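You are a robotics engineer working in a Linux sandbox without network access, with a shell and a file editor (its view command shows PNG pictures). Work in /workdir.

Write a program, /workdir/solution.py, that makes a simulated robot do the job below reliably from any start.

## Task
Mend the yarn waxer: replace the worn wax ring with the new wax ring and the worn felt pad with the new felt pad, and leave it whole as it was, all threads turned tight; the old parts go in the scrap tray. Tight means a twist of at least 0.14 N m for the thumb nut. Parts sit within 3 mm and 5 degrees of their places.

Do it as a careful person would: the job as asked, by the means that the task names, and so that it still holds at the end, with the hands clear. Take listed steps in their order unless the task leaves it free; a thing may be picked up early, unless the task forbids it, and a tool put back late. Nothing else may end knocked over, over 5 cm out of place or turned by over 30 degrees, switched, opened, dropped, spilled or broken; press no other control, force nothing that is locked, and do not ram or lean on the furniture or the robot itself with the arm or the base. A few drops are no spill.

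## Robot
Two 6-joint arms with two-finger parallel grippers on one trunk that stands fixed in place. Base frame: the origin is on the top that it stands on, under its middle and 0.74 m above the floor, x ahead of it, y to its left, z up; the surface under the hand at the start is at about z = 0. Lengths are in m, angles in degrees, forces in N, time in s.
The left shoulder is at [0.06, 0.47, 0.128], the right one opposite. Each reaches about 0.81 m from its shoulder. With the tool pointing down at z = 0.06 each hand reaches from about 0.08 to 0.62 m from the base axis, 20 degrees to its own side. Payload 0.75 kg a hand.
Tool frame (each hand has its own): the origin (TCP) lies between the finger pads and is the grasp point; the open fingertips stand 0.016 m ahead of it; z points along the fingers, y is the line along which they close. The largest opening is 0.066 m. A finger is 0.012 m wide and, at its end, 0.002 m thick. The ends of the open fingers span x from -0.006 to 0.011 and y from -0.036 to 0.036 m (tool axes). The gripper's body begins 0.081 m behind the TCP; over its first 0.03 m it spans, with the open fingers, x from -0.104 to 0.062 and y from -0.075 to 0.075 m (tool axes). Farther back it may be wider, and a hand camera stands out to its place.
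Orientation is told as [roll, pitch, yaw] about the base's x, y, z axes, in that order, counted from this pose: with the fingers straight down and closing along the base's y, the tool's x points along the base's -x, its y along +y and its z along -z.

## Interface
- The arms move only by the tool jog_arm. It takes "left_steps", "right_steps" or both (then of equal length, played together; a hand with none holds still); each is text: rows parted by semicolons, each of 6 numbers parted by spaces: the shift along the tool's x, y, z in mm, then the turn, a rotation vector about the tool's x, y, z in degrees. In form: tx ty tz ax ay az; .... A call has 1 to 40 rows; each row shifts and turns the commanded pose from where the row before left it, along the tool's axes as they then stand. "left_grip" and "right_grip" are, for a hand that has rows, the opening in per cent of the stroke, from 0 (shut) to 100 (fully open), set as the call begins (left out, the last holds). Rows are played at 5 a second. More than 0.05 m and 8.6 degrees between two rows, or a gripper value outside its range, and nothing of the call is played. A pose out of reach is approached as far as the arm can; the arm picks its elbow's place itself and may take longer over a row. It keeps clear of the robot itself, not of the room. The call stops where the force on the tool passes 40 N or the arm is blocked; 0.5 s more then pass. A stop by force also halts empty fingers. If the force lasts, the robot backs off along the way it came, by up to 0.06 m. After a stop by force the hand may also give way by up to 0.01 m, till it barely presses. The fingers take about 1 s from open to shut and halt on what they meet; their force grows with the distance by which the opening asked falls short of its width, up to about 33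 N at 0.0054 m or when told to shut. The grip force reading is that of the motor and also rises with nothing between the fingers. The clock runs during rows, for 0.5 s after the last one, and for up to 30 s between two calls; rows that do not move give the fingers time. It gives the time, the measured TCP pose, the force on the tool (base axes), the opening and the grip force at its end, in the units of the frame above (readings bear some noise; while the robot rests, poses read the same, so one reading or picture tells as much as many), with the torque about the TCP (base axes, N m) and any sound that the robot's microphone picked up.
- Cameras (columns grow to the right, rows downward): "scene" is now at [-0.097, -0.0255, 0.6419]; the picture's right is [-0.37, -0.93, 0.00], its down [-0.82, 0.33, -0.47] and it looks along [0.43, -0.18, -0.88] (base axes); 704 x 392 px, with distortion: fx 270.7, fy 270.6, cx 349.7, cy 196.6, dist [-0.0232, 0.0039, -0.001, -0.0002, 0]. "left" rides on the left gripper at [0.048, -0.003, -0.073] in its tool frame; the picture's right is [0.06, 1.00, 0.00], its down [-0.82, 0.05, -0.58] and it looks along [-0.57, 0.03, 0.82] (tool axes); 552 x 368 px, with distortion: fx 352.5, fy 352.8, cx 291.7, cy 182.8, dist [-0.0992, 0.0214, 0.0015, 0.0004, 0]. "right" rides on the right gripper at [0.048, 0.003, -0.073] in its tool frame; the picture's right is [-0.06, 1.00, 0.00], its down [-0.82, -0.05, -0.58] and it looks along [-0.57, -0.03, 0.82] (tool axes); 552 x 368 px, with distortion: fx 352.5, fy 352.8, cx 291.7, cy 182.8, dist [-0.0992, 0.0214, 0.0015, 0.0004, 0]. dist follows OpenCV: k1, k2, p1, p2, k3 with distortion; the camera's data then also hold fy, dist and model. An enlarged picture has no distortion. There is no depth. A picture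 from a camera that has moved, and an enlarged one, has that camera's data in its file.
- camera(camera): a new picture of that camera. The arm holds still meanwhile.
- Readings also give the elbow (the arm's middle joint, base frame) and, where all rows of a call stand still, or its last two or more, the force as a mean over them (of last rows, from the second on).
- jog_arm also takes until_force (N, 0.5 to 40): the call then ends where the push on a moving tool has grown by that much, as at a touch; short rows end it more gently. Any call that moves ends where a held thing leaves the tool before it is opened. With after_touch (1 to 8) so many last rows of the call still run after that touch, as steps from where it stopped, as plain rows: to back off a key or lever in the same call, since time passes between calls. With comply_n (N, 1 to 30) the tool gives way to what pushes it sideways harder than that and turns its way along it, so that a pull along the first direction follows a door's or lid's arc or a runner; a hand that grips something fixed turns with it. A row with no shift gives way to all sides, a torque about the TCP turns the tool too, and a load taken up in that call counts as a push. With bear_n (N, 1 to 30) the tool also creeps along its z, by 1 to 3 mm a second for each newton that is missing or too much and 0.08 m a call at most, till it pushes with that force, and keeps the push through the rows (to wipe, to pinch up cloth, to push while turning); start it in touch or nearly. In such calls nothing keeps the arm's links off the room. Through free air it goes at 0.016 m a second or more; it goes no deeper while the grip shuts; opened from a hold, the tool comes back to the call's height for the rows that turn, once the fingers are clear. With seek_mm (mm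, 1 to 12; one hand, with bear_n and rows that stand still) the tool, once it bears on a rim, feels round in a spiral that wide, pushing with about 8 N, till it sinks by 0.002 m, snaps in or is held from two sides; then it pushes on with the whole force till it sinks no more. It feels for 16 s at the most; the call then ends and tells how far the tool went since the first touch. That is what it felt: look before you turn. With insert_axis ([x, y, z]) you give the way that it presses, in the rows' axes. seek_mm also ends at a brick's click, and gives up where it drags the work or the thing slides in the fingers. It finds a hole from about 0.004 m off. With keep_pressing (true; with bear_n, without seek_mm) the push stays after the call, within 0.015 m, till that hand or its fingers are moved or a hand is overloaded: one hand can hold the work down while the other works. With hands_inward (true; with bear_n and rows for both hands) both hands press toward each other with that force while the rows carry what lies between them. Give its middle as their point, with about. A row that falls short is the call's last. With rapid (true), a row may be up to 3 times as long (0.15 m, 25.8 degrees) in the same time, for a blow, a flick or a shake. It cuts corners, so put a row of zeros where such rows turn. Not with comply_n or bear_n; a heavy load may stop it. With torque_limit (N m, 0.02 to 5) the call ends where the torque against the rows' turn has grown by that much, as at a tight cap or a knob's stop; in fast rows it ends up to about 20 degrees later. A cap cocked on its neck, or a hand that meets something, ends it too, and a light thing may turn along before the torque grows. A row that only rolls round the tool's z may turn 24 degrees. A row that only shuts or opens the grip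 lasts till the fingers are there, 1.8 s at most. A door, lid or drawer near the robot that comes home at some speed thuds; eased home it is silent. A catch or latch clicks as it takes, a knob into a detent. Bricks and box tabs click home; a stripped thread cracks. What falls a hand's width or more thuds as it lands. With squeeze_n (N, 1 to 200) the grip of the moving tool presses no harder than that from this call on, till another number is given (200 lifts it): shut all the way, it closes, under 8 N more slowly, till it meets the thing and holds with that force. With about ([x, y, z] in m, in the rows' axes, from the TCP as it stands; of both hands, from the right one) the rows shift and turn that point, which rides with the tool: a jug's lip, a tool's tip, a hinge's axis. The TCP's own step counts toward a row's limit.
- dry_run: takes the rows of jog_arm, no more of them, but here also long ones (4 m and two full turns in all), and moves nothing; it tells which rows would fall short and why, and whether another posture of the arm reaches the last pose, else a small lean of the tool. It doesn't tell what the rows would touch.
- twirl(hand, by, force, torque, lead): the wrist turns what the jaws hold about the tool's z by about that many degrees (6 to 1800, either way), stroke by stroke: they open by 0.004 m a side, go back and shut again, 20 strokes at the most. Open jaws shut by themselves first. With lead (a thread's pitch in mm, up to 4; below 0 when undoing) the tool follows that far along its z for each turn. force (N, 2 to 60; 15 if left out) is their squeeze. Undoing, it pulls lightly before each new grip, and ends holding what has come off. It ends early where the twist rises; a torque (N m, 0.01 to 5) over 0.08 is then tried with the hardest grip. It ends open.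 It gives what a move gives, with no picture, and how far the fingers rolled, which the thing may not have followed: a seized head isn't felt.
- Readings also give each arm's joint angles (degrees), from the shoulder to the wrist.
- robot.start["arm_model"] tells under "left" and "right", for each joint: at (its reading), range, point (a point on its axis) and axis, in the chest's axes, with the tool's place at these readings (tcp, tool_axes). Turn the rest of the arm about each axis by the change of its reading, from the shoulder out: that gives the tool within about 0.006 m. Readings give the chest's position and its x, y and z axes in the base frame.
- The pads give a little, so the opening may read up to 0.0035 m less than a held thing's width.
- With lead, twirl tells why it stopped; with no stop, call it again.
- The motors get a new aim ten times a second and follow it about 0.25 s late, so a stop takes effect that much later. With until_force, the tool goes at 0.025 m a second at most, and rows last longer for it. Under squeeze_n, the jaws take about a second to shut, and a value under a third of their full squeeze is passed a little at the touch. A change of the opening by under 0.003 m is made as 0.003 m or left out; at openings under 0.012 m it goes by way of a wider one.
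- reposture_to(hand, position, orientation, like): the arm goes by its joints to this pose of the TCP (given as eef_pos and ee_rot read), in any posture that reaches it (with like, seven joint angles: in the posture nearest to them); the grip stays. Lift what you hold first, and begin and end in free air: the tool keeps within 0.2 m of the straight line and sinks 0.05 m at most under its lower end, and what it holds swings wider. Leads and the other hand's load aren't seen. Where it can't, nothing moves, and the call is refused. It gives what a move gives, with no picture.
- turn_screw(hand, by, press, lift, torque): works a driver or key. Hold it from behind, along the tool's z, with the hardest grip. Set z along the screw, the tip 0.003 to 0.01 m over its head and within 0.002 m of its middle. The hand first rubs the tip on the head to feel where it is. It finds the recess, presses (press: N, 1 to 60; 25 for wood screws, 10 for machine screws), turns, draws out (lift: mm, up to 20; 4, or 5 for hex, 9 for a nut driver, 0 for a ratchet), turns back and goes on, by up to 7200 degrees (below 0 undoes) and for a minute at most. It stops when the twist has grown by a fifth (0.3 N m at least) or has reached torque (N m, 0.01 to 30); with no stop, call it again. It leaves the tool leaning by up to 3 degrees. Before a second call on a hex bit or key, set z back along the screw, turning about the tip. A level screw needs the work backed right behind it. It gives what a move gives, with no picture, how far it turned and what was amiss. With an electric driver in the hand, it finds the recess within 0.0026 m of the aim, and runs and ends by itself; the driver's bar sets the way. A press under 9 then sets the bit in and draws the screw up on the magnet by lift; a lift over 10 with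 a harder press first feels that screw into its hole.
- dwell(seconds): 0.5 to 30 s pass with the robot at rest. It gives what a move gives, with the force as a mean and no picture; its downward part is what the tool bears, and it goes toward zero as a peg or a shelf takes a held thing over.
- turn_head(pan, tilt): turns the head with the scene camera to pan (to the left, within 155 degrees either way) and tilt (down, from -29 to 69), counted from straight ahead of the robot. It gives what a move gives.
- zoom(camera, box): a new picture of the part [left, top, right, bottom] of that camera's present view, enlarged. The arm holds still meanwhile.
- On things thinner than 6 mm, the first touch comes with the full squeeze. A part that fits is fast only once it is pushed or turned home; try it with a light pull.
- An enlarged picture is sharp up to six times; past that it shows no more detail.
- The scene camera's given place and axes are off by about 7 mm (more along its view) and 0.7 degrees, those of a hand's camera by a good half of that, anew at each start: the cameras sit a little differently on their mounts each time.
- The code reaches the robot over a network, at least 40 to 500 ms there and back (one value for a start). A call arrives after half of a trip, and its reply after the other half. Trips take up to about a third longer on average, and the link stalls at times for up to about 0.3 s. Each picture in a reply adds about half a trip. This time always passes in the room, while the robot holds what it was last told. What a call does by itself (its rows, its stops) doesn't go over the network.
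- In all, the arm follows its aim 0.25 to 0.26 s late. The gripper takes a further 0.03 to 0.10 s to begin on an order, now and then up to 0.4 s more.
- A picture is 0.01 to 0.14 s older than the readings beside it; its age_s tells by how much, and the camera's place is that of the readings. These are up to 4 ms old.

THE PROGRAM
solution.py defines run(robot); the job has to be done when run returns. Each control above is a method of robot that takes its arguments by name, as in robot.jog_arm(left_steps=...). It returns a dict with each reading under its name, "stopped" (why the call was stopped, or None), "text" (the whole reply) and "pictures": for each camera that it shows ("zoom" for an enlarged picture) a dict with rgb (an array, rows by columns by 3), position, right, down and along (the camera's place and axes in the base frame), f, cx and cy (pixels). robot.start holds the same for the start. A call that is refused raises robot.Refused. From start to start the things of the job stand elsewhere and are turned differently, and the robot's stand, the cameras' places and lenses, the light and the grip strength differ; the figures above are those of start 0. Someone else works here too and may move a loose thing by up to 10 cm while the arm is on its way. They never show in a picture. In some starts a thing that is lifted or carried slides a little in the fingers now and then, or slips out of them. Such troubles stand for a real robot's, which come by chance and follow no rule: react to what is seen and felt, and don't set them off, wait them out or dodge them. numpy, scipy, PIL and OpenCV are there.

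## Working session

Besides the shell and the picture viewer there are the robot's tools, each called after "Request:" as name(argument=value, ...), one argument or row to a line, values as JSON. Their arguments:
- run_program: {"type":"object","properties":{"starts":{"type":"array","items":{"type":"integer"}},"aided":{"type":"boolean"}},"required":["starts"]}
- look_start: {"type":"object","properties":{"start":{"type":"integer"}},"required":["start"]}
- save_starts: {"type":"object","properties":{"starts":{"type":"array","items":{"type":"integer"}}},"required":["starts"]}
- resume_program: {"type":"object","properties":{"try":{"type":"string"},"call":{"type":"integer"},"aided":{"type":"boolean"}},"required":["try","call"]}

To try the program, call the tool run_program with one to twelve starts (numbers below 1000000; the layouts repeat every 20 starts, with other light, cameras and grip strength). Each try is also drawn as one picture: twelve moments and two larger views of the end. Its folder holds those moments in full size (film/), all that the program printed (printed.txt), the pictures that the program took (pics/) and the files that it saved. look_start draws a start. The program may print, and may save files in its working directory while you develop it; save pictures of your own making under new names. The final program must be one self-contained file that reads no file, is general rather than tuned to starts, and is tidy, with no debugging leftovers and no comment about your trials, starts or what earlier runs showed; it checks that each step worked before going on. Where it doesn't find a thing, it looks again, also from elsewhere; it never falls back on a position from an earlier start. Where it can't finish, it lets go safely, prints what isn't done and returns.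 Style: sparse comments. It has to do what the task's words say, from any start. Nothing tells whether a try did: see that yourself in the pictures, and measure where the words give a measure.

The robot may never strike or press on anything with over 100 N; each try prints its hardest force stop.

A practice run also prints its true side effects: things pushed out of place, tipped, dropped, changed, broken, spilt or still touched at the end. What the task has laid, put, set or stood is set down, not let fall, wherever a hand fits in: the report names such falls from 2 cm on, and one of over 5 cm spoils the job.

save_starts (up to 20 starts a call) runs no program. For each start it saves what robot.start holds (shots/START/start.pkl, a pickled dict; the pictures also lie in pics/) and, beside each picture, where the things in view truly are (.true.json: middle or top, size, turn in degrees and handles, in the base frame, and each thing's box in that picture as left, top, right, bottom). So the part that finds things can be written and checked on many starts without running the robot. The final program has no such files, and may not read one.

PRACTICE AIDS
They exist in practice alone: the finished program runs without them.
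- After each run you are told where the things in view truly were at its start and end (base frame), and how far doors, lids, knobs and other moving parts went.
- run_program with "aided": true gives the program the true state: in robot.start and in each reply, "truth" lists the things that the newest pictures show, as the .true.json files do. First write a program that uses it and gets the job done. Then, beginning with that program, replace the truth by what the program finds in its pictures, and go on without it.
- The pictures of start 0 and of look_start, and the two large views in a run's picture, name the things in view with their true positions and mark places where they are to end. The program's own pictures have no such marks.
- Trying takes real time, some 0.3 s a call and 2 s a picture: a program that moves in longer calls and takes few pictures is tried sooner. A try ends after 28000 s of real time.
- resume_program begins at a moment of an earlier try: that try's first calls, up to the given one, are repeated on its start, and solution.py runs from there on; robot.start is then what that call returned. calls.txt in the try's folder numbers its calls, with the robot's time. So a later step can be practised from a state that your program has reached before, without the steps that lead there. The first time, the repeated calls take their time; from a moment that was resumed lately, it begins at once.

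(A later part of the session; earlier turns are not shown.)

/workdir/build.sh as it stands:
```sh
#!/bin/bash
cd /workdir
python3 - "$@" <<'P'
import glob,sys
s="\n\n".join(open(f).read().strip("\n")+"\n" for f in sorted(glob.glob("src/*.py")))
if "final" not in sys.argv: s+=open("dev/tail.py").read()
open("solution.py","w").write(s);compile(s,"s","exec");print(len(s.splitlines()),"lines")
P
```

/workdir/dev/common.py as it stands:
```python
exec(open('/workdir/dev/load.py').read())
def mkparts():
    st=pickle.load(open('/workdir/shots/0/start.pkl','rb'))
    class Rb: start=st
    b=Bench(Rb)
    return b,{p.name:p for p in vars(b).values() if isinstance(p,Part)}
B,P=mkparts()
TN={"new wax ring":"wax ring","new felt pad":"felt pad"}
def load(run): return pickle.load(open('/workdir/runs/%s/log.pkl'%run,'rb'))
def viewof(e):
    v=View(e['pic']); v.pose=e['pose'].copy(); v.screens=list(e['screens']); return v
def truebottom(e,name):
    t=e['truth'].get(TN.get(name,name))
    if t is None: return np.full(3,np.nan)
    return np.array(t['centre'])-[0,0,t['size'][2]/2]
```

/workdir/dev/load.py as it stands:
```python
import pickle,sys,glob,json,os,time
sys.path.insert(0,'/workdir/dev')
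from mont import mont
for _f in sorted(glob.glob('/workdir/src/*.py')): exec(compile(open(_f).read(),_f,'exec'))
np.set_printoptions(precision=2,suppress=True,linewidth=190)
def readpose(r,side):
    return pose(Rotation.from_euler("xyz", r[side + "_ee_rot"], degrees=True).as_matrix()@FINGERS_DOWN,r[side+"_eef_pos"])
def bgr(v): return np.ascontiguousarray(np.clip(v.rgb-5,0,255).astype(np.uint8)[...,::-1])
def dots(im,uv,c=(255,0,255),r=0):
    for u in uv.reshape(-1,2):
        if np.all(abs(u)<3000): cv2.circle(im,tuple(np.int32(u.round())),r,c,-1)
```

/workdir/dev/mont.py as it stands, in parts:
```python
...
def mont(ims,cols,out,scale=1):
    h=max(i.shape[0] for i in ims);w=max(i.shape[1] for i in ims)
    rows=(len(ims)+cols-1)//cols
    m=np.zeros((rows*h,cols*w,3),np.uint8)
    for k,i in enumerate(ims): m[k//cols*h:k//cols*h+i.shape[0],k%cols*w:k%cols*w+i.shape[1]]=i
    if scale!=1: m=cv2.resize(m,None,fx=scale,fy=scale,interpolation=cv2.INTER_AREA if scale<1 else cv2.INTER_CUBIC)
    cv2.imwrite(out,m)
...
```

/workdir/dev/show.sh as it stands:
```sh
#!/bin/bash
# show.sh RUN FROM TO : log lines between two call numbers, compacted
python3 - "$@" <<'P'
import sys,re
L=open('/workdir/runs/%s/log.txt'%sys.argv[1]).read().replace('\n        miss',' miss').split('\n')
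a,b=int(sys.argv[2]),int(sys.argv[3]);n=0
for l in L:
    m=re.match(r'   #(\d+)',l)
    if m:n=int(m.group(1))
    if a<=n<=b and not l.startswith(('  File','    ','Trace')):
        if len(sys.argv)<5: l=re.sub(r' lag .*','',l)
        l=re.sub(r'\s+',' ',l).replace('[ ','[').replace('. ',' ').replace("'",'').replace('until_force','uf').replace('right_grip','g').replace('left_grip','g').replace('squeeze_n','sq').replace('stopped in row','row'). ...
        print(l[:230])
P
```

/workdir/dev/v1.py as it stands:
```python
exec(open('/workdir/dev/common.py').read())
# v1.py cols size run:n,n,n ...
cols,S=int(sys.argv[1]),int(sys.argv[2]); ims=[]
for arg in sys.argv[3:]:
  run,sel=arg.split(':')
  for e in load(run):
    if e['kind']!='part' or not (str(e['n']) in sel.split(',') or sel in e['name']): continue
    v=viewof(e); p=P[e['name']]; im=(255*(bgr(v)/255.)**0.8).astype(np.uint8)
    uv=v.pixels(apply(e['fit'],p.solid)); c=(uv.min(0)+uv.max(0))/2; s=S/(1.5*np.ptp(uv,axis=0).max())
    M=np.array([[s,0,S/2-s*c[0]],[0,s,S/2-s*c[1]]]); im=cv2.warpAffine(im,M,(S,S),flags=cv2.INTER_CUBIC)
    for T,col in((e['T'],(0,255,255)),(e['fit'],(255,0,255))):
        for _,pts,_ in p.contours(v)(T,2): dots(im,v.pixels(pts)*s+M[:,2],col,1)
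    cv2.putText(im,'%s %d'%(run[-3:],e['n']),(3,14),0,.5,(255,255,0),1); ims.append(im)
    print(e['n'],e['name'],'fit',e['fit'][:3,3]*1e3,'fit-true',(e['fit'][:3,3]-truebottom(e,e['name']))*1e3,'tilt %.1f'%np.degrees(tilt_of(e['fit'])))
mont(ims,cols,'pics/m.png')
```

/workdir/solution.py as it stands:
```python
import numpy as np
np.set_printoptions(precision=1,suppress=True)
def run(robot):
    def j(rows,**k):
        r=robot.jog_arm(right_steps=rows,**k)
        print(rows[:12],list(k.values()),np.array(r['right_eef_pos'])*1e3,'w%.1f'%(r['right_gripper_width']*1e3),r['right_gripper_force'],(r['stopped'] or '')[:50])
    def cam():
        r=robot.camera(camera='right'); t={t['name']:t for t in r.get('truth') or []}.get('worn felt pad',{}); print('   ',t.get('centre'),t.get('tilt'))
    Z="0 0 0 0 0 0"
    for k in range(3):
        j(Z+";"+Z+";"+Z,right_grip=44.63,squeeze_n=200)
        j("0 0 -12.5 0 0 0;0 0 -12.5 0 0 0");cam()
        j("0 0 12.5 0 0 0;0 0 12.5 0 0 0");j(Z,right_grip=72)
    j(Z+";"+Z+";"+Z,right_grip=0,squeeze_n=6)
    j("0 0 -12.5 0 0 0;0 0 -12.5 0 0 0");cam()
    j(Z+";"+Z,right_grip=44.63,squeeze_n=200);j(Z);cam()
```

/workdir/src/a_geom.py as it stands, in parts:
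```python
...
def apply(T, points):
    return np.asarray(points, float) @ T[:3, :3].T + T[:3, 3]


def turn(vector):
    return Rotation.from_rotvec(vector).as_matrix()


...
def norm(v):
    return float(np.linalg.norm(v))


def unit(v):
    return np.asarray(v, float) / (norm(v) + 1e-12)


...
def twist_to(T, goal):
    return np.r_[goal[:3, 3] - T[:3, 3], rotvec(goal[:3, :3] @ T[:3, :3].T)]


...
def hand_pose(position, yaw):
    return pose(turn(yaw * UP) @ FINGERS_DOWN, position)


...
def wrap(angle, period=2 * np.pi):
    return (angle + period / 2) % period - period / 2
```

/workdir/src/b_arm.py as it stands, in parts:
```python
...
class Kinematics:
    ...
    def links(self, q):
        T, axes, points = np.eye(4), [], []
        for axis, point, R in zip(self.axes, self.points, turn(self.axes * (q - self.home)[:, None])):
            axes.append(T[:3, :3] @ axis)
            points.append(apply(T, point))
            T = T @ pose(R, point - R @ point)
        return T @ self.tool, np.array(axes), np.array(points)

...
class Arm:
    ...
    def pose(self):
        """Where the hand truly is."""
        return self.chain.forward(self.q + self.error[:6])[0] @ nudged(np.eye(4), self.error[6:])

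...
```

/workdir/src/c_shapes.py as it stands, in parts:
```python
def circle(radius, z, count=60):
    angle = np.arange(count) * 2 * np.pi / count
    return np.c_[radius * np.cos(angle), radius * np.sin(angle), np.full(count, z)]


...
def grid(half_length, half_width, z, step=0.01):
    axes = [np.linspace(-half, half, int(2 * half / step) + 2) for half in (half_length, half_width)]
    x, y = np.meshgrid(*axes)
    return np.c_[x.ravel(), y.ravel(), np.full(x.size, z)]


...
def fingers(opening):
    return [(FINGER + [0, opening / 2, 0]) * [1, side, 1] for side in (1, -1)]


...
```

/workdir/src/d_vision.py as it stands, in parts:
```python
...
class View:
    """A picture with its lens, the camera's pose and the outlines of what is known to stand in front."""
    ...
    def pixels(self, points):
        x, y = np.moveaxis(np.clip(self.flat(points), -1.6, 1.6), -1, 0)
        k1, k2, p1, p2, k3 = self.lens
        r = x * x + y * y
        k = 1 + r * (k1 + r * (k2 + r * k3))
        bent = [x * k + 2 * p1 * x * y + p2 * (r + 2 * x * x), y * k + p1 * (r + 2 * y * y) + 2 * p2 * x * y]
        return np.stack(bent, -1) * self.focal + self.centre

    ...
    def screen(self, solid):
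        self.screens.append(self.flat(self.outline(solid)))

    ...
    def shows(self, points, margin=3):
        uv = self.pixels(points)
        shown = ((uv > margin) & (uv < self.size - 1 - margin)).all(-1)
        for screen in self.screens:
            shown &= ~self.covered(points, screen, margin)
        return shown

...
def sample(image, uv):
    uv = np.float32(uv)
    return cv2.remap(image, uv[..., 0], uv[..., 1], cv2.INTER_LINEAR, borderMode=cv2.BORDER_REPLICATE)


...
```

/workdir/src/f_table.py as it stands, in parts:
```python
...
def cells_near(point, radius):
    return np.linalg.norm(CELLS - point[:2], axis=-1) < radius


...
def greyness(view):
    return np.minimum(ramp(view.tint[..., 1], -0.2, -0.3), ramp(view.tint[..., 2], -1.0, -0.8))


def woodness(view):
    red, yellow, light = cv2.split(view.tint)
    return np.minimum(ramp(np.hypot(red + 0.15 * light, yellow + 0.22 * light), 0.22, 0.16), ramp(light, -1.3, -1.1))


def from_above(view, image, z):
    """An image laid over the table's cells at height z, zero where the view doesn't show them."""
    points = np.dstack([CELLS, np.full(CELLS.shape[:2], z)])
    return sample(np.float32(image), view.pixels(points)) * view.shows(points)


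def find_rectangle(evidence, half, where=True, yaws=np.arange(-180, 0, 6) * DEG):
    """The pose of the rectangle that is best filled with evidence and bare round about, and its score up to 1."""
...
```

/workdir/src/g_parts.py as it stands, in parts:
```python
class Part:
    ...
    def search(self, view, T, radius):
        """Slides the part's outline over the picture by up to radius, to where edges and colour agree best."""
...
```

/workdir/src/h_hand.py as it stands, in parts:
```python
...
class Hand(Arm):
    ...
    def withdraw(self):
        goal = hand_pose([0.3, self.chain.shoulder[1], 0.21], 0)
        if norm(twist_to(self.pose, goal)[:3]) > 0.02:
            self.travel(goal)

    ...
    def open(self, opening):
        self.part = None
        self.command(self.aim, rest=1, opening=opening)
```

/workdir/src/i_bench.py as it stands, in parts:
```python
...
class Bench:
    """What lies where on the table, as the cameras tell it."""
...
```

```bash
cd /workdir && for r in 022_start0 023_start0 023_start1; do echo $r; dev/show.sh $r 0 999 | grep -A2 "g: 44.63" | grep '#' | cut -c1-150; done; dev/show.sh 022_start0 336 348 | cut -c1-170; grep -h "STOP" runs/02[23]*/log.txt | sed 's/.*STOP//' | sed 's/row [0-9]*//' | cut -c1-80| sort | uniq -c
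```

```text
022_start0
 #143 r [0 0 0 0 0 0.] {sq: 16, g: 44.63} p [241.6 -58.6 82.3] F [0.5 0.2 0.5] tz 0.01 w 29.3/3.1 STOP row 3 (right hand): the held thing left the too
slide (after #143)
 #144 r [-0.9 -0.7 -18.7 0 -0.8 0.1] {uf: 18} p [241.1 -59.1 87.9] F [0 0.2 -7.3] tz 0.00 w 29.3/2.7 miss [-0.4 -0.7 -6.2]
 #304 l [0 0 0 0 0 0.] {sq: 16, g: 44.63} p [181.1 192.7 29.2] F [-0.9 1.2 -1.3] tz -0.02 w 29.6/1.7 STOP row 3 (left hand): the held thing left the t
 #305 l [-3.3 1.2 -25.2 -0.1 -0.8 -0.2] p [181.1 193.6 49.1] F [-0.3 0.6 -4.8] tz -0.03 w 29.6/1.3 miss [-0.4 0.9 -0.3]
free_spot new felt pad (after #305)
 #331 r [0 0 0 0 0 0.] {sq: 16, g: 44.63} p [133.6 64.8 10 ] F [0.2 5.7 3.2] tz 0.01 w 28.4/3.2 STOP row 3 (right hand): the held thing left the tool;
 #332 r [-0.8 -2.2 -27.9 0.3 -0.7 0.2] p [133.6 63.7 24 ] F [0 0.5 -3.8] tz 0.02 w 28.4/2.7 miss [-0.1 -1.3 -6 ]
put_on new felt pad (after #332)
023_start0
 #171 r [0 0 0 0 0 0.] {sq: 200, g: 44.63} p [117.3 -156.9 24.8] F [0 1.9 1.2] tz 0.03 w 30.2/1.4 STOP row 3 (right hand): the held thing left the too
 #172 r [-1.9 -1.8 -25.2 0.3 -0.8 0.2] p [117.3 -157.4 43.8] F [-0.4 0 -4.8] tz 0.02 w 29.3/0.1 miss [-0.4 -0.6 -0.9]
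scrap worn felt pad (after #172)
023_start1
 #180 r [0 0 0 0 0 0.] {sq: 200, g: 44.63} p [29.4 -159.2 27.5] F [0.1 1.5 -0.4] tz -0.03 w 29.9/1.9 
 #181 r [-2.5 1.4 -23.5 -0.2 -0.7 -0.1] p [27.7 -159 47.6] F [-0.2 1.5 -4 ] tz 0.02 w 29.9/2.3 miss [-1.6 0.2 0 ]
scrap worn felt pad (after #181)
 #331 l [0 0 0 0 0 0.] {sq: 200, g: 44.63} p [220.1 190.9 29.3] F [0.4 -2.2 1.1] tz -0.04 w 29.3/0.9 STOP row 3 (left hand): the held thing left the t
 #332 l [-2.2 1 -25.2 -0 -0.8 -0.1] p [219.2 192.6 49 ] F [-0.7 -0.1 -3.8] tz 0.03 w 29.3/1.4 miss [-1.1 1.7 -0.3]
free_spot new felt pad (after #332)
 #336 r [-74.6 7.4 20 2.1 2 -0.6] p [238.8 -57.8 142 ] F [-2.3 -5.8 -2.5] tz 0.04 w 28.4/3.0 miss [-2.9 -1 -0 ]
 #337 r [-0.6 -3.5 14.6 -0.2 0.6 0.3] p [243 -56.7 133.1] F [0 1.4 2.5] tz -0.01 w 28.4/2.7 miss [1.4 0.2 1 ]
look_past_part right (after #337)
 #338 camera {camera: right}
 fit new felt pad at [239.2 -49.6 118.4] moved [-0.2 0.3 -0.4] [2.4 1.4] share 0.69
 #339 r [-3.1 4.1 1 2.4 1 -0.5] p [240 -54.2 126.9] F [-2.3 -7 -1.8] tz 0.00 w 28.4/2.8 miss [-1.5 2.1 0.1]
 #340 r [3.1 -4 -0.8 0 0.2 0.8] p [242.4 -56.4 127.2] F [-1.1 -2.3 -1.2] tz 0.02 w 28.4/2.5 miss [0.9 -0.2 0.3]
 #341 r [0.7 1.1 -1.5 -0.4 -0.4 0 ] p [242.4 -56.5 127.1] F [1.1 4.2 1.3] tz -0.02 w 28.4/2.9 miss [0.9 -0.2 0.2]
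 #342 r [0.4 1.4 -1.3 0.1 -0.4 -0.2] p [242 -56.4 127 ] F [1.2 3.9 0.1] tz -0.02 w 28.4/3.1 miss [0.5 -0.1 0.1]
 #343 r [0.2 0.4 0.1 0.1 -0.2 -0.1] p [242 -56.2 125.1] F [2.4 7 0.4] tz -0.04 w 28.4/2.8 miss [0.6 0.1 -1.8]
 #344 r [0 0 -2.4 0.1 -0.1 -0.1] p [241.1 -55.9 125.4] F [2.2 4.5 -1.6] tz 0.02 w 28.4/2.6 miss [-0.4 0.4 -1.5]
slide (after #344)
 #345 r [-1 2.1 19.9 0.2 1.1 -0.3] {uf: 18} p [240.8 -56.5 118.3] F [0.2 0.3 2 ] tz -0.02 w 28.4/2.7 miss [-0.6 -0.1 2.4]
 #346 r [-1.2 0.7 13.3 -0.1 0.3 0 ] {uf: 18} p [241.1 -56.8 106.1] F [-0.4 -3.2 1.2] tz -0.01 w 28.4/3.2 miss [-0.2 -0.2 1.2]
 #347 r [-1.1 1.5 12 -0.3 0.4 0.1] {uf: 18} p [242.1 -56.8 97 ] F [0.4 0.9 5.9] tz -0.01 w 28.1/2.5 miss [0.9 -0.1 3.1]
 #348 r [-0.7 3.1 13.7 0.2 0 -0.3] {uf: 18} p [241.9 -57 89.3] F [-0.5 -2.8 19.4] tz -0.02 w 28.1/1.5 miss [0.8 -0.2 6.4]
<run_path>.Trouble: the new felt pad doesnt go down the spindle


      3  stopped in  (left hand): the force on the tool changed by as much as was asked;
      2  stopped in  (left hand): the held thing left the tool; the commanded pose is no
     13  stopped in  (right hand): the force on the tool changed by as much as was asked
      4  stopped in  (right hand): the held thing left the tool; the commanded pose is n
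```

```bash
cd /workdir && cat > dev/v5.py <<'E'
exec(open('/workdir/dev/common.py').read())
from collections import defaultdict
D=defaultdict(list)
for run in sys.argv[1:]:
  for e in load(run):
    if e['kind']!='part': continue
    p=P[e['name']]
    if not norm(e['fit'][:3,3]-truebottom(e,e['name']))<0.02 and 'disc' not in p.name: continue
    v=viewof(e); pts=apply(e['fit'],np.vstack([circle(k*p.radius,p.height,24) for k in ((0.5,0.65,0.8) if 'disc' not in p.name else (0.88,))]))
    t=sample(v.tint,v.pixels(pts)[None])[0][v.shows(pts)]
    D[p.name].append(np.percentile(t,[10,50,90],axis=0))
for k,a in D.items():
    a=np.array(a); print('%-15s'%k,len(a),'med lo',a[:,1].min(0),'hi',a[:,1].max(0),' p10 lo',a[:,0].min(0),'p90 hi',a[:,2].max(0))
E
python3 dev/v5.py 019_start0 022_start0 022_start2 023_start0 023_start1; python3 dev/v1.py 4 330 023_start1:wax 023_start1:disc 023_start1:brass 023_start1:nut >/dev/null
```

```text
thumb nut       5 med lo [-0.13 -0.33 -1.7 ] hi [-0.11 -0.32 -1.55]  p10 lo [-0.18 -0.39 -1.85] p90 hi [-0.05 -0.26 -1.25]
brass weight    4 med lo [ 0.2   1.06 -0.92] hi [ 0.22  1.07 -0.8 ]  p10 lo [ 0.11  0.94 -1.23] p90 hi [ 0.28  1.21 -0.41]
porcelain disc  11 med lo [-0.21 -0.36 -0.17] hi [-0.15 -0.28  0.37]  p10 lo [-0.22 -0.37 -1.14] p90 hi [-0.08 -0.25  0.51]
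worn wax ring   3 med lo [ 0.04  0.08 -0.59] hi [ 0.04  0.09 -0.56]  p10 lo [-0.   -0.   -0.78] p90 hi [ 0.07  0.18 -0.27]
new wax ring    19 med lo [-0.12  0.32 -0.17] hi [-0.    0.66  0.39]  p10 lo [-0.19  0.24 -0.54] p90 hi [0.07 0.83 0.46]
new felt pad    11 med lo [ 1.   -0.41 -1.96] hi [ 1.25 -0.29 -1.12]  p10 lo [ 0.91 -0.44 -2.22] p90 hi [ 1.37 -0.25 -0.97]
worn felt pad   5 med lo [-0.11 -0.3  -1.11] hi [-0.09 -0.26 -0.91]  p10 lo [-0.13 -0.34 -1.28] p90 hi [-0.08 -0.25 -0.81]
```

View /workdir/pics/m.png

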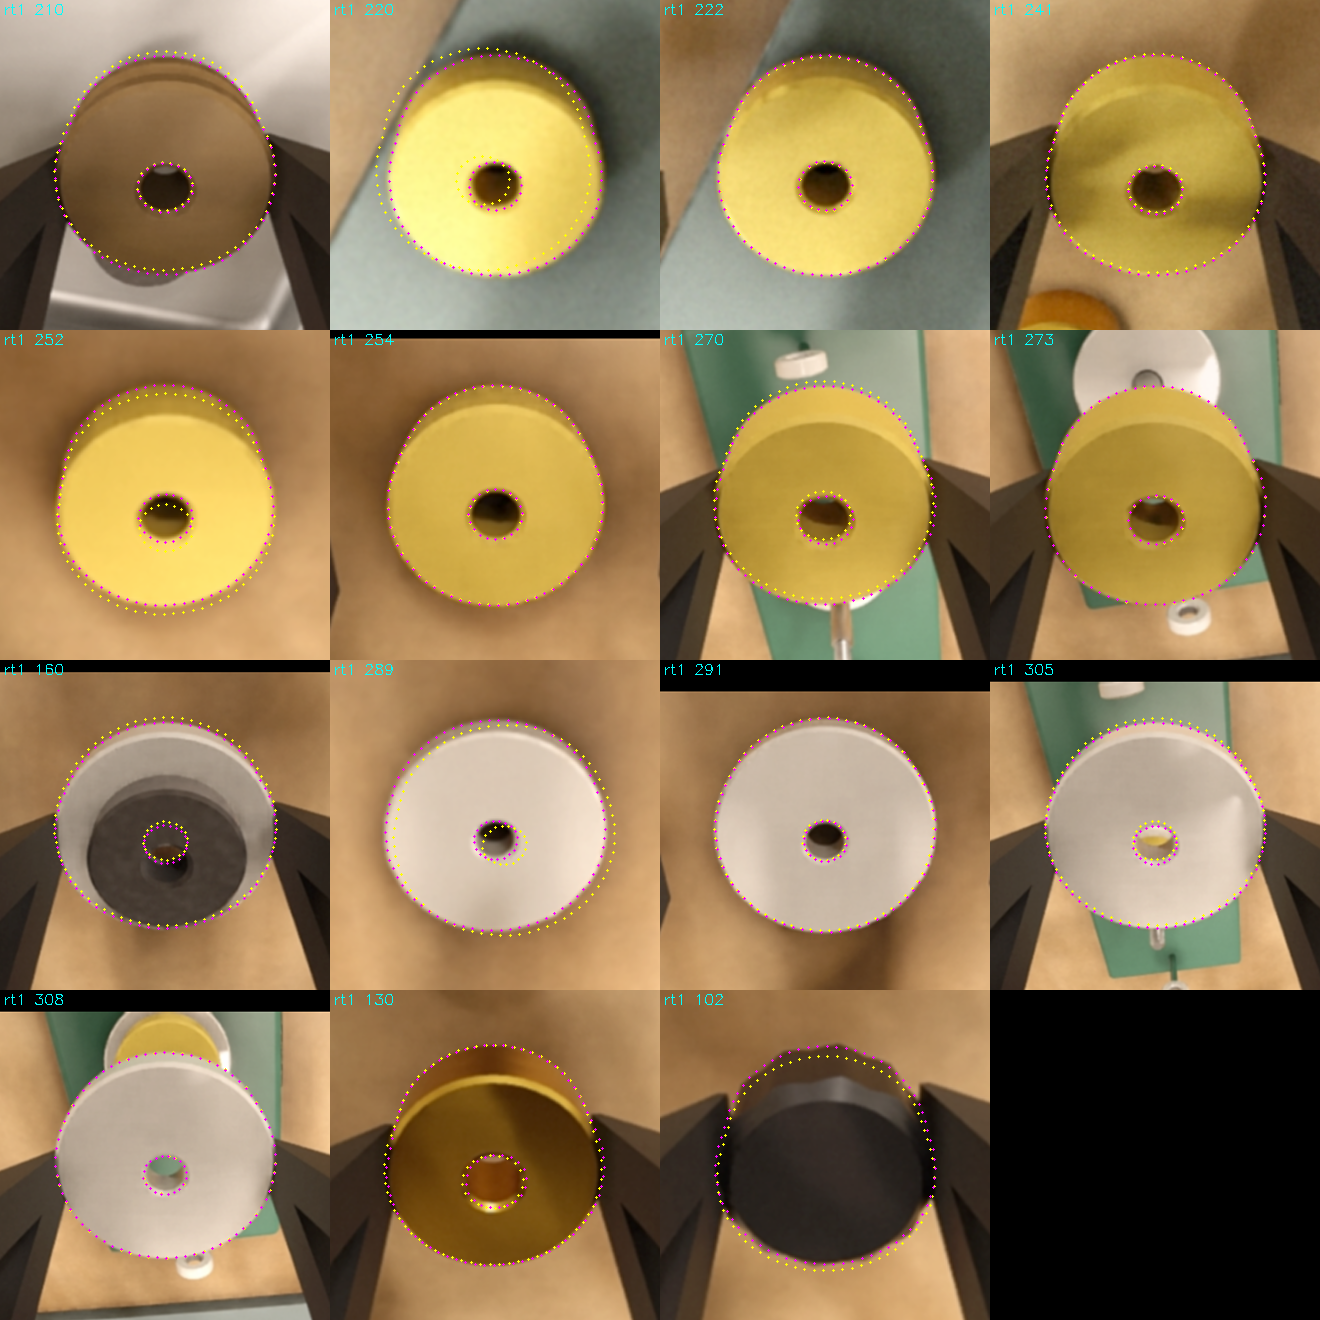

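```bash
cd /workdir && cat > dev/t6.py <<'E'
exec(open('/workdir/dev/common.py').read())
print(B.right.chain.span,B.right.chain.wrist,B.right.chain.shoulder,np.degrees(B.right.chain.limits).tolist())
ims=[];ims2=[]
for s in (3,5,6,10,12,13):
    LOG=pickle.load(open(f'runs/016_start{s}/log.pkl','rb'));st=LOG[0]['start']
    tr={t['name']:t for t in st['truth'] if 'centre' in t}['scrap tray']
    l=[l for l in LOG if l.get('tag')=='tray'][0]; v=View(l['reply']['pictures']['right'])
    h=inv(B.right.told_mount)
    for f in fingers(0.066): v.screen(apply(v.pose@h,f))
    out=[]
    for ev in (greyness(v),-woodness(v)):
        T,sc=find_rectangle(from_above(v,ev,TRAY_RIM),TRAY_HALF+MM,cells_near(np.array(tr['centre']),0.06))
        out+=[(T[:2,3]-tr['centre'][:2])*1e3,round(np.degrees(wrap(np.arctan2(T[1,0],T[0,0])-tr['yaw']*DEG,np.pi)),1),round(float(sc),2)]
    im=bgr(v);dots(im,v.pixels(apply(T,grid(*TRAY_HALF,TRAY_RIM,0.15))),r=3);ims.append(im);ims2.append(np.uint8(np.dstack([greyness(v),0*ev,woodness(v)])*127+127))
    v=View(LOG[4]['reply']['pictures']['zoom'])
    for z in (0.012,0.022):
        T,sc=find_rectangle(from_above(v,greyness(v),z),TRAY_HALF+MM,cells_near(np.array(tr['centre']),0.06)); out+=[(T[:2,3]-tr['centre'][:2])*1e3,round(float(sc),2)]
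    print(s,*out)
mont(ims+ims2,3,'pics/m.png',0.6)
E
python3 dev/t6.py
```

```text
0.6059201195044981 [-0.   0.  -0.2] [ 0.06 -0.47  0.13] [[-175.0, 175.0], [-104.0, 70.0], [2.0, 178.0], [-175.0, 175.0], [-105.00000000000001, 126.0], [-175.0, 175.0]]
3 [4.5 2.5] -7.0 0.54 [4.5 2.5] -7.0 0.55 [  4.5 -20. ] 0.79 [ -0.5 -15. ] 0.85
5 [  6.5 -10.5] 4.0 0.6 [  6.5 -10.5] 4.0 0.6 [-1.  2.] 0.85 [-6.  7.] 0.88
6 [-6.5  0.5] -1.0 0.51 [-6.5  0.5] -1.0 0.53 [6. 3.] 0.89 [1. 8.] 0.92
10 [-11.   1.] -5.0 0.54 [-11.   -1.5] -3.0 0.53 [-6. -4.] 0.9 [-13.5   1. ] 0.91
12 [14.5 -5. ] 4.0 0.66 [14.5 -5. ] 4.0 0.66 [ 4.5 -5. ] 0.8 [-0.5 -0. ] 0.85
13 [ 0. -6.] 2.0 0.63 [ 0. -6.] 2.0 0.64 [10. -6.] 0.74 [ 2.5 -1. ] 0.8
```

View /workdir/pics/m.png

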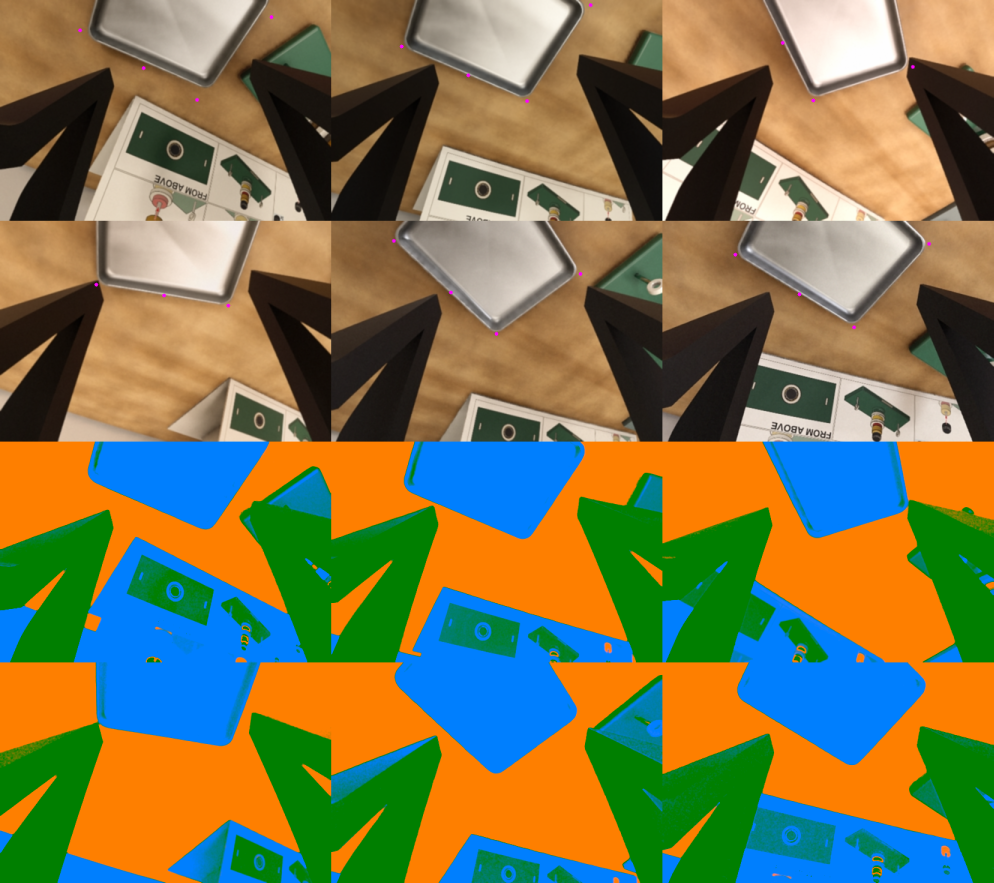

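```bash
cd /workdir && python3 - <<'E'
import re,numpy as np
t=open('layouts.txt').read().split('--- ')[1:]
for b in t:
    n=b.split()[0]; sh=np.array(eval(re.findall(r'\[[^\]]*\]',b.split('\n')[0])[-1]))[:2]
    g=lambda k:np.array(eval(re.search(r'\n    %s (\[[^\]]*\])'%k,b).group(1)))[:2]
    R=sh*[1,-1]
    print(n,sh,'wax',g('yarn waxer'),'dR %.3f'%np.linalg.norm(g('yarn waxer')-R),'ring L %.2f R %.2f'%(np.linalg.norm(g('wax ring')-sh),np.linalg.norm(g('wax ring')-R)),'pad L %.2f R %.2f'%(np.linalg.norm(g('felt pad')-sh),np.linalg.norm(g('felt pad')-R)),'tray %.2f'%np.linalg.norm(g('scrap tray')-R),'leaf',g('leaflet'))
E
```

```text
0 [0.06 0.47] wax [ 0.232 -0.053] dR 0.451 ring L 0.37 R 0.66 pad L 0.29 R 0.69 tray 0.32 leaf [ 0.552 -0.024]
1 [0.06 0.47] wax [ 0.156 -0.09 ] dR 0.392 ring L 0.33 R 0.63 pad L 0.32 R 0.67 tray 0.21 leaf [ 0.502 -0.116]
2 [0.06 0.47] wax [ 0.307 -0.087] dR 0.456 ring L 0.33 R 0.71 pad L 0.26 R 0.73 tray 0.26 leaf [ 0.518 -0.152]
3 [0.06 0.47] wax [ 0.219 -0.12 ] dR 0.384 ring L 0.36 R 0.61 pad L 0.39 R 0.64 tray 0.20 leaf [ 0.431 -0.123]
4 [0.06 0.47] wax [ 0.247 -0.046] dR 0.463 ring L 0.25 R 0.72 pad L 0.30 R 0.70 tray 0.23 leaf [ 0.478 -0.033]
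5 [0.06 0.47] wax [0.26  0.006] dR 0.516 ring L 0.31 R 0.72 pad L 0.44 R 0.77 tray 0.34 leaf [ 0.606 -0.034]
6 [0.06 0.47] wax [ 0.14 -0.02] dR 0.457 ring L 0.28 R 0.70 pad L 0.34 R 0.72 tray 0.25 leaf [ 0.497 -0.079]
7 [0.06 0.47] wax [ 0.206 -0.152] dR 0.350 ring L 0.42 R 0.53 pad L 0.35 R 0.64 tray 0.18 leaf [ 0.494 -0.116]
8 [0.06 0.47] wax [ 0.235 -0.049] dR 0.456 ring L 0.37 R 0.72 pad L 0.41 R 0.74 tray 0.32 leaf [ 0.588 -0.028]
9 [0.06 0.47] wax [ 0.345 -0.089] dR 0.476 ring L 0.33 R 0.67 pad L 0.39 R 0.70 tray 0.26 leaf [ 0.551 -0.144]
10 [0.06 0.47] wax [ 0.197 -0.051] dR 0.441 ring L 0.32 R 0.68 pad L 0.45 R 0.74 tray 0.33 leaf [0.595 0.088]
11 [0.06 0.47] wax [ 0.337 -0.121] dR 0.446 ring L 0.36 R 0.71 pad L 0.39 R 0.78 tray 0.27 leaf [ 0.556 -0.193]
12 [0.06 0.47] wax [ 0.253 -0.028] dR 0.482 ring L 0.38 R 0.74 pad L 0.26 R 0.76 tray 0.31 leaf [0.585 0.035]
13 [0.06 0.47] wax [ 0.349 -0.011] dR 0.542 ring L 0.34 R 0.66 pad L 0.26 R 0.77 tray 0.31 leaf [ 0.557 -0.103]
14 [0.06 0.47] wax [ 0.177 -0.093] dR 0.395 ring L 0.34 R 0.63 pad L 0.39 R 0.63 tray 0.21 leaf [ 0.501 -0.112]
15 [0.06 0.47] wax [ 0.186 -0.174] dR 0.322 ring L 0.37 R 0.61 pad L 0.43 R 0.58 tray 0.17 leaf [ 0.501 -0.214]
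16 [0.06 0.47] wax [ 0.152 -0.166] dR 0.318 ring L 0.43 R 0.55 pad L 0.37 R 0.63 tray 0.22 leaf [ 0.481 -0.124]
17 [0.06 0.47] wax [ 0.183 -0.05 ] dR 0.438 ring L 0.31 R 0.75 pad L 0.33 R 0.68 tray 0.25 leaf [ 0.546 -0.078]
18 [0.06 0.47] wax [ 0.313 -0.077] dR 0.467 ring L 0.31 R 0.67 pad L 0.37 R 0.67 tray 0.32 leaf [ 0.56  -0.059]
19 [0.06 0.47] wax [ 0.191 -0.03 ] dR 0.459 ring L 0.38 R 0.78 pad L 0.31 R 0.73 tray 0.33 leaf [ 0.541 -0.103]
```

```bash
cd /workdir && ./build.sh final >/dev/null && cat >> solution.py <<'E'


def run(robot):
    b = Bench(robot); h = b.right
    h.withdraw()
    sh = h.chain.shoulder
    for bear in (20, 65):
      for z in (0.02, 0.155):
        for roll in (0, 50, -50, 90, -90, 140):
            out = ""
            for d in (0.19, 0.17, 0.15, 0.13):
                u = turn(bear * DEG * UP)[:, 0]
                rows, T = [], h.aim
                for G in (hand_pose([*(sh + .27 * u)[:2], z], (bear + roll / 2) * DEG), hand_pose([*(sh + d * u)[:2], z], (bear + roll) * DEG)):
                    t = twist_to(T, G); rows.append(np.r_[t[:3] @ T[:3, :3] / MM, t[3:] @ T[:3, :3] / DEG]); T = G
                r = robot.dry_run(right_steps="; ".join(" ".join("%.3f" % v for v in row) for row in rows))
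                txt = r["text"].split("\n")[0]
                if (bear, z, roll) == (20, 0.02, 0) and d in (0.19, 0.13): print(r["text"][:400])
                out += " X" if "short" in r["text"] or "row 2" in r["text"] else " ."
            print(bear, z, roll, out, end=" | ")
        print()
E
python3 - <<'E'
exec(open('/workdir/dev/common.py').read())
c=B.right.chain
T,ax,pt=c.links(B.right.q); print(np.degrees(B.right.q),ax[3],unit(pt[4]-pt[2]),norm(pt[2]-pt[1]),norm(pt[4]-pt[2]),np.degrees(np.arccos(unit(pt[4]-pt[2])@T[:3,2])))
E
```

```text
[39.88  4.19 82.42  0.1  94.14 39.64] [0.77 0.64 0.06] [0.77 0.64 0.06] 0.30589897024998297 0.30002114924479184 94.1026471719388
```

Request:
run_program(
  starts=[15],
  aided=true,
)

```text
start 15: the program ran to its end; ended at 6 s after 97 calls; force stops 0; side effects: none; picture: runs/026_start15/film.png
truly, at the start (base frame, m): yarn waxer middle [0.186, -0.174, 0.054], turned -129.0 degrees; porcelain disc middle [0.186, -0.174, 0.039], turned -129.0 degrees; wax ring middle [0.185, 0.125, 0.02], turned 125.0 degrees; porcelain disc middle [0.186, -0.174, 0.064], turned -129.0 degrees; felt pad middle [0.242, 0.077, 0.017], turned 105.0 degrees; brass weight middle [0.186, -0.174, 0.086], turned -129.0 degrees; thumb nut middle [0.186, -0.174, 0.105], turned -129.0 degrees; worn felt pad middle [0.186, -0.174, 0.073], turned -129.0 degrees; scrap tray top [0.234, -0.452, 0.004], turned -80.0 degrees; leaflet middle [0.501, -0.214, 0.133], turned -87.0 degrees; scrap tray middle [0.234, -0.452, 0.011], turned -80.0 degrees
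truly, at the end (base frame, m): yarn waxer middle [0.186, -0.174, 0.054], turned -129.0 degrees; porcelain disc middle [0.186, -0.174, 0.039], turned -129.0 degrees; wax ring middle [0.185, 0.125, 0.02], turned 125.0 degrees; porcelain disc middle [0.186, -0.174, 0.064], turned -129.0 degrees; felt pad middle [0.242, 0.077, 0.017], turned 105.0 degrees; brass weight middle [0.186, -0.174, 0.086], turned -129.0 degrees; thumb nut middle [0.186, -0.174, 0.105], turned -129.0 degrees; worn felt pad middle [0.186, -0.174, 0.073], turned -129.0 degrees; scrap tray top [0.234, -0.452, 0.004], turned -80.0 degrees; scrap tray middle [0.234, -0.452, 0.011], turned -80.0 degrees; leaflet middle [0.501, -0.214, 0.133], turned -87.0 degrees
every row is in reach
right hand would fall short: row 2 (row 2: the arm would meet the robot's body; short by 0.006 m and 0.0 degrees; no clear posture reaches the last pose from here; it does with the tool turned by [-14.0, -5.0, 0.0] degrees about the base axes)
20 0.02 0  . . . X | 20 0.02 50  . X X X | 20 0.02 -50  . . X X | 20 0.02 90  . X X X | 20 0.02 -90  . X X X | 20 0.02 140  . . X X | 
20 0.155 0  . . . . | 20 0.155 50  . . . . | 20 0.155 -50  . . . . | 20 0.155 90  . . . . | 20 0.155 -90  . . . . | 20 0.155 140  . . . . | 
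65 0.02 0  . . . X | 65 0.02 50  . . X X | 65 0.02 -50  . . X X | 65 0.02 90  . . X X | 65 0.02 -90  . . X X | 65 0.02 140  . . X X | 
65 0.155 0  . . . . | 65 0.155 50  . . . . | 65 0.155 -50  . . . . | 65 0.155 90  . . . . | 65 0.155 -90  . . . . | 65 0.155 140  . . . . |
```

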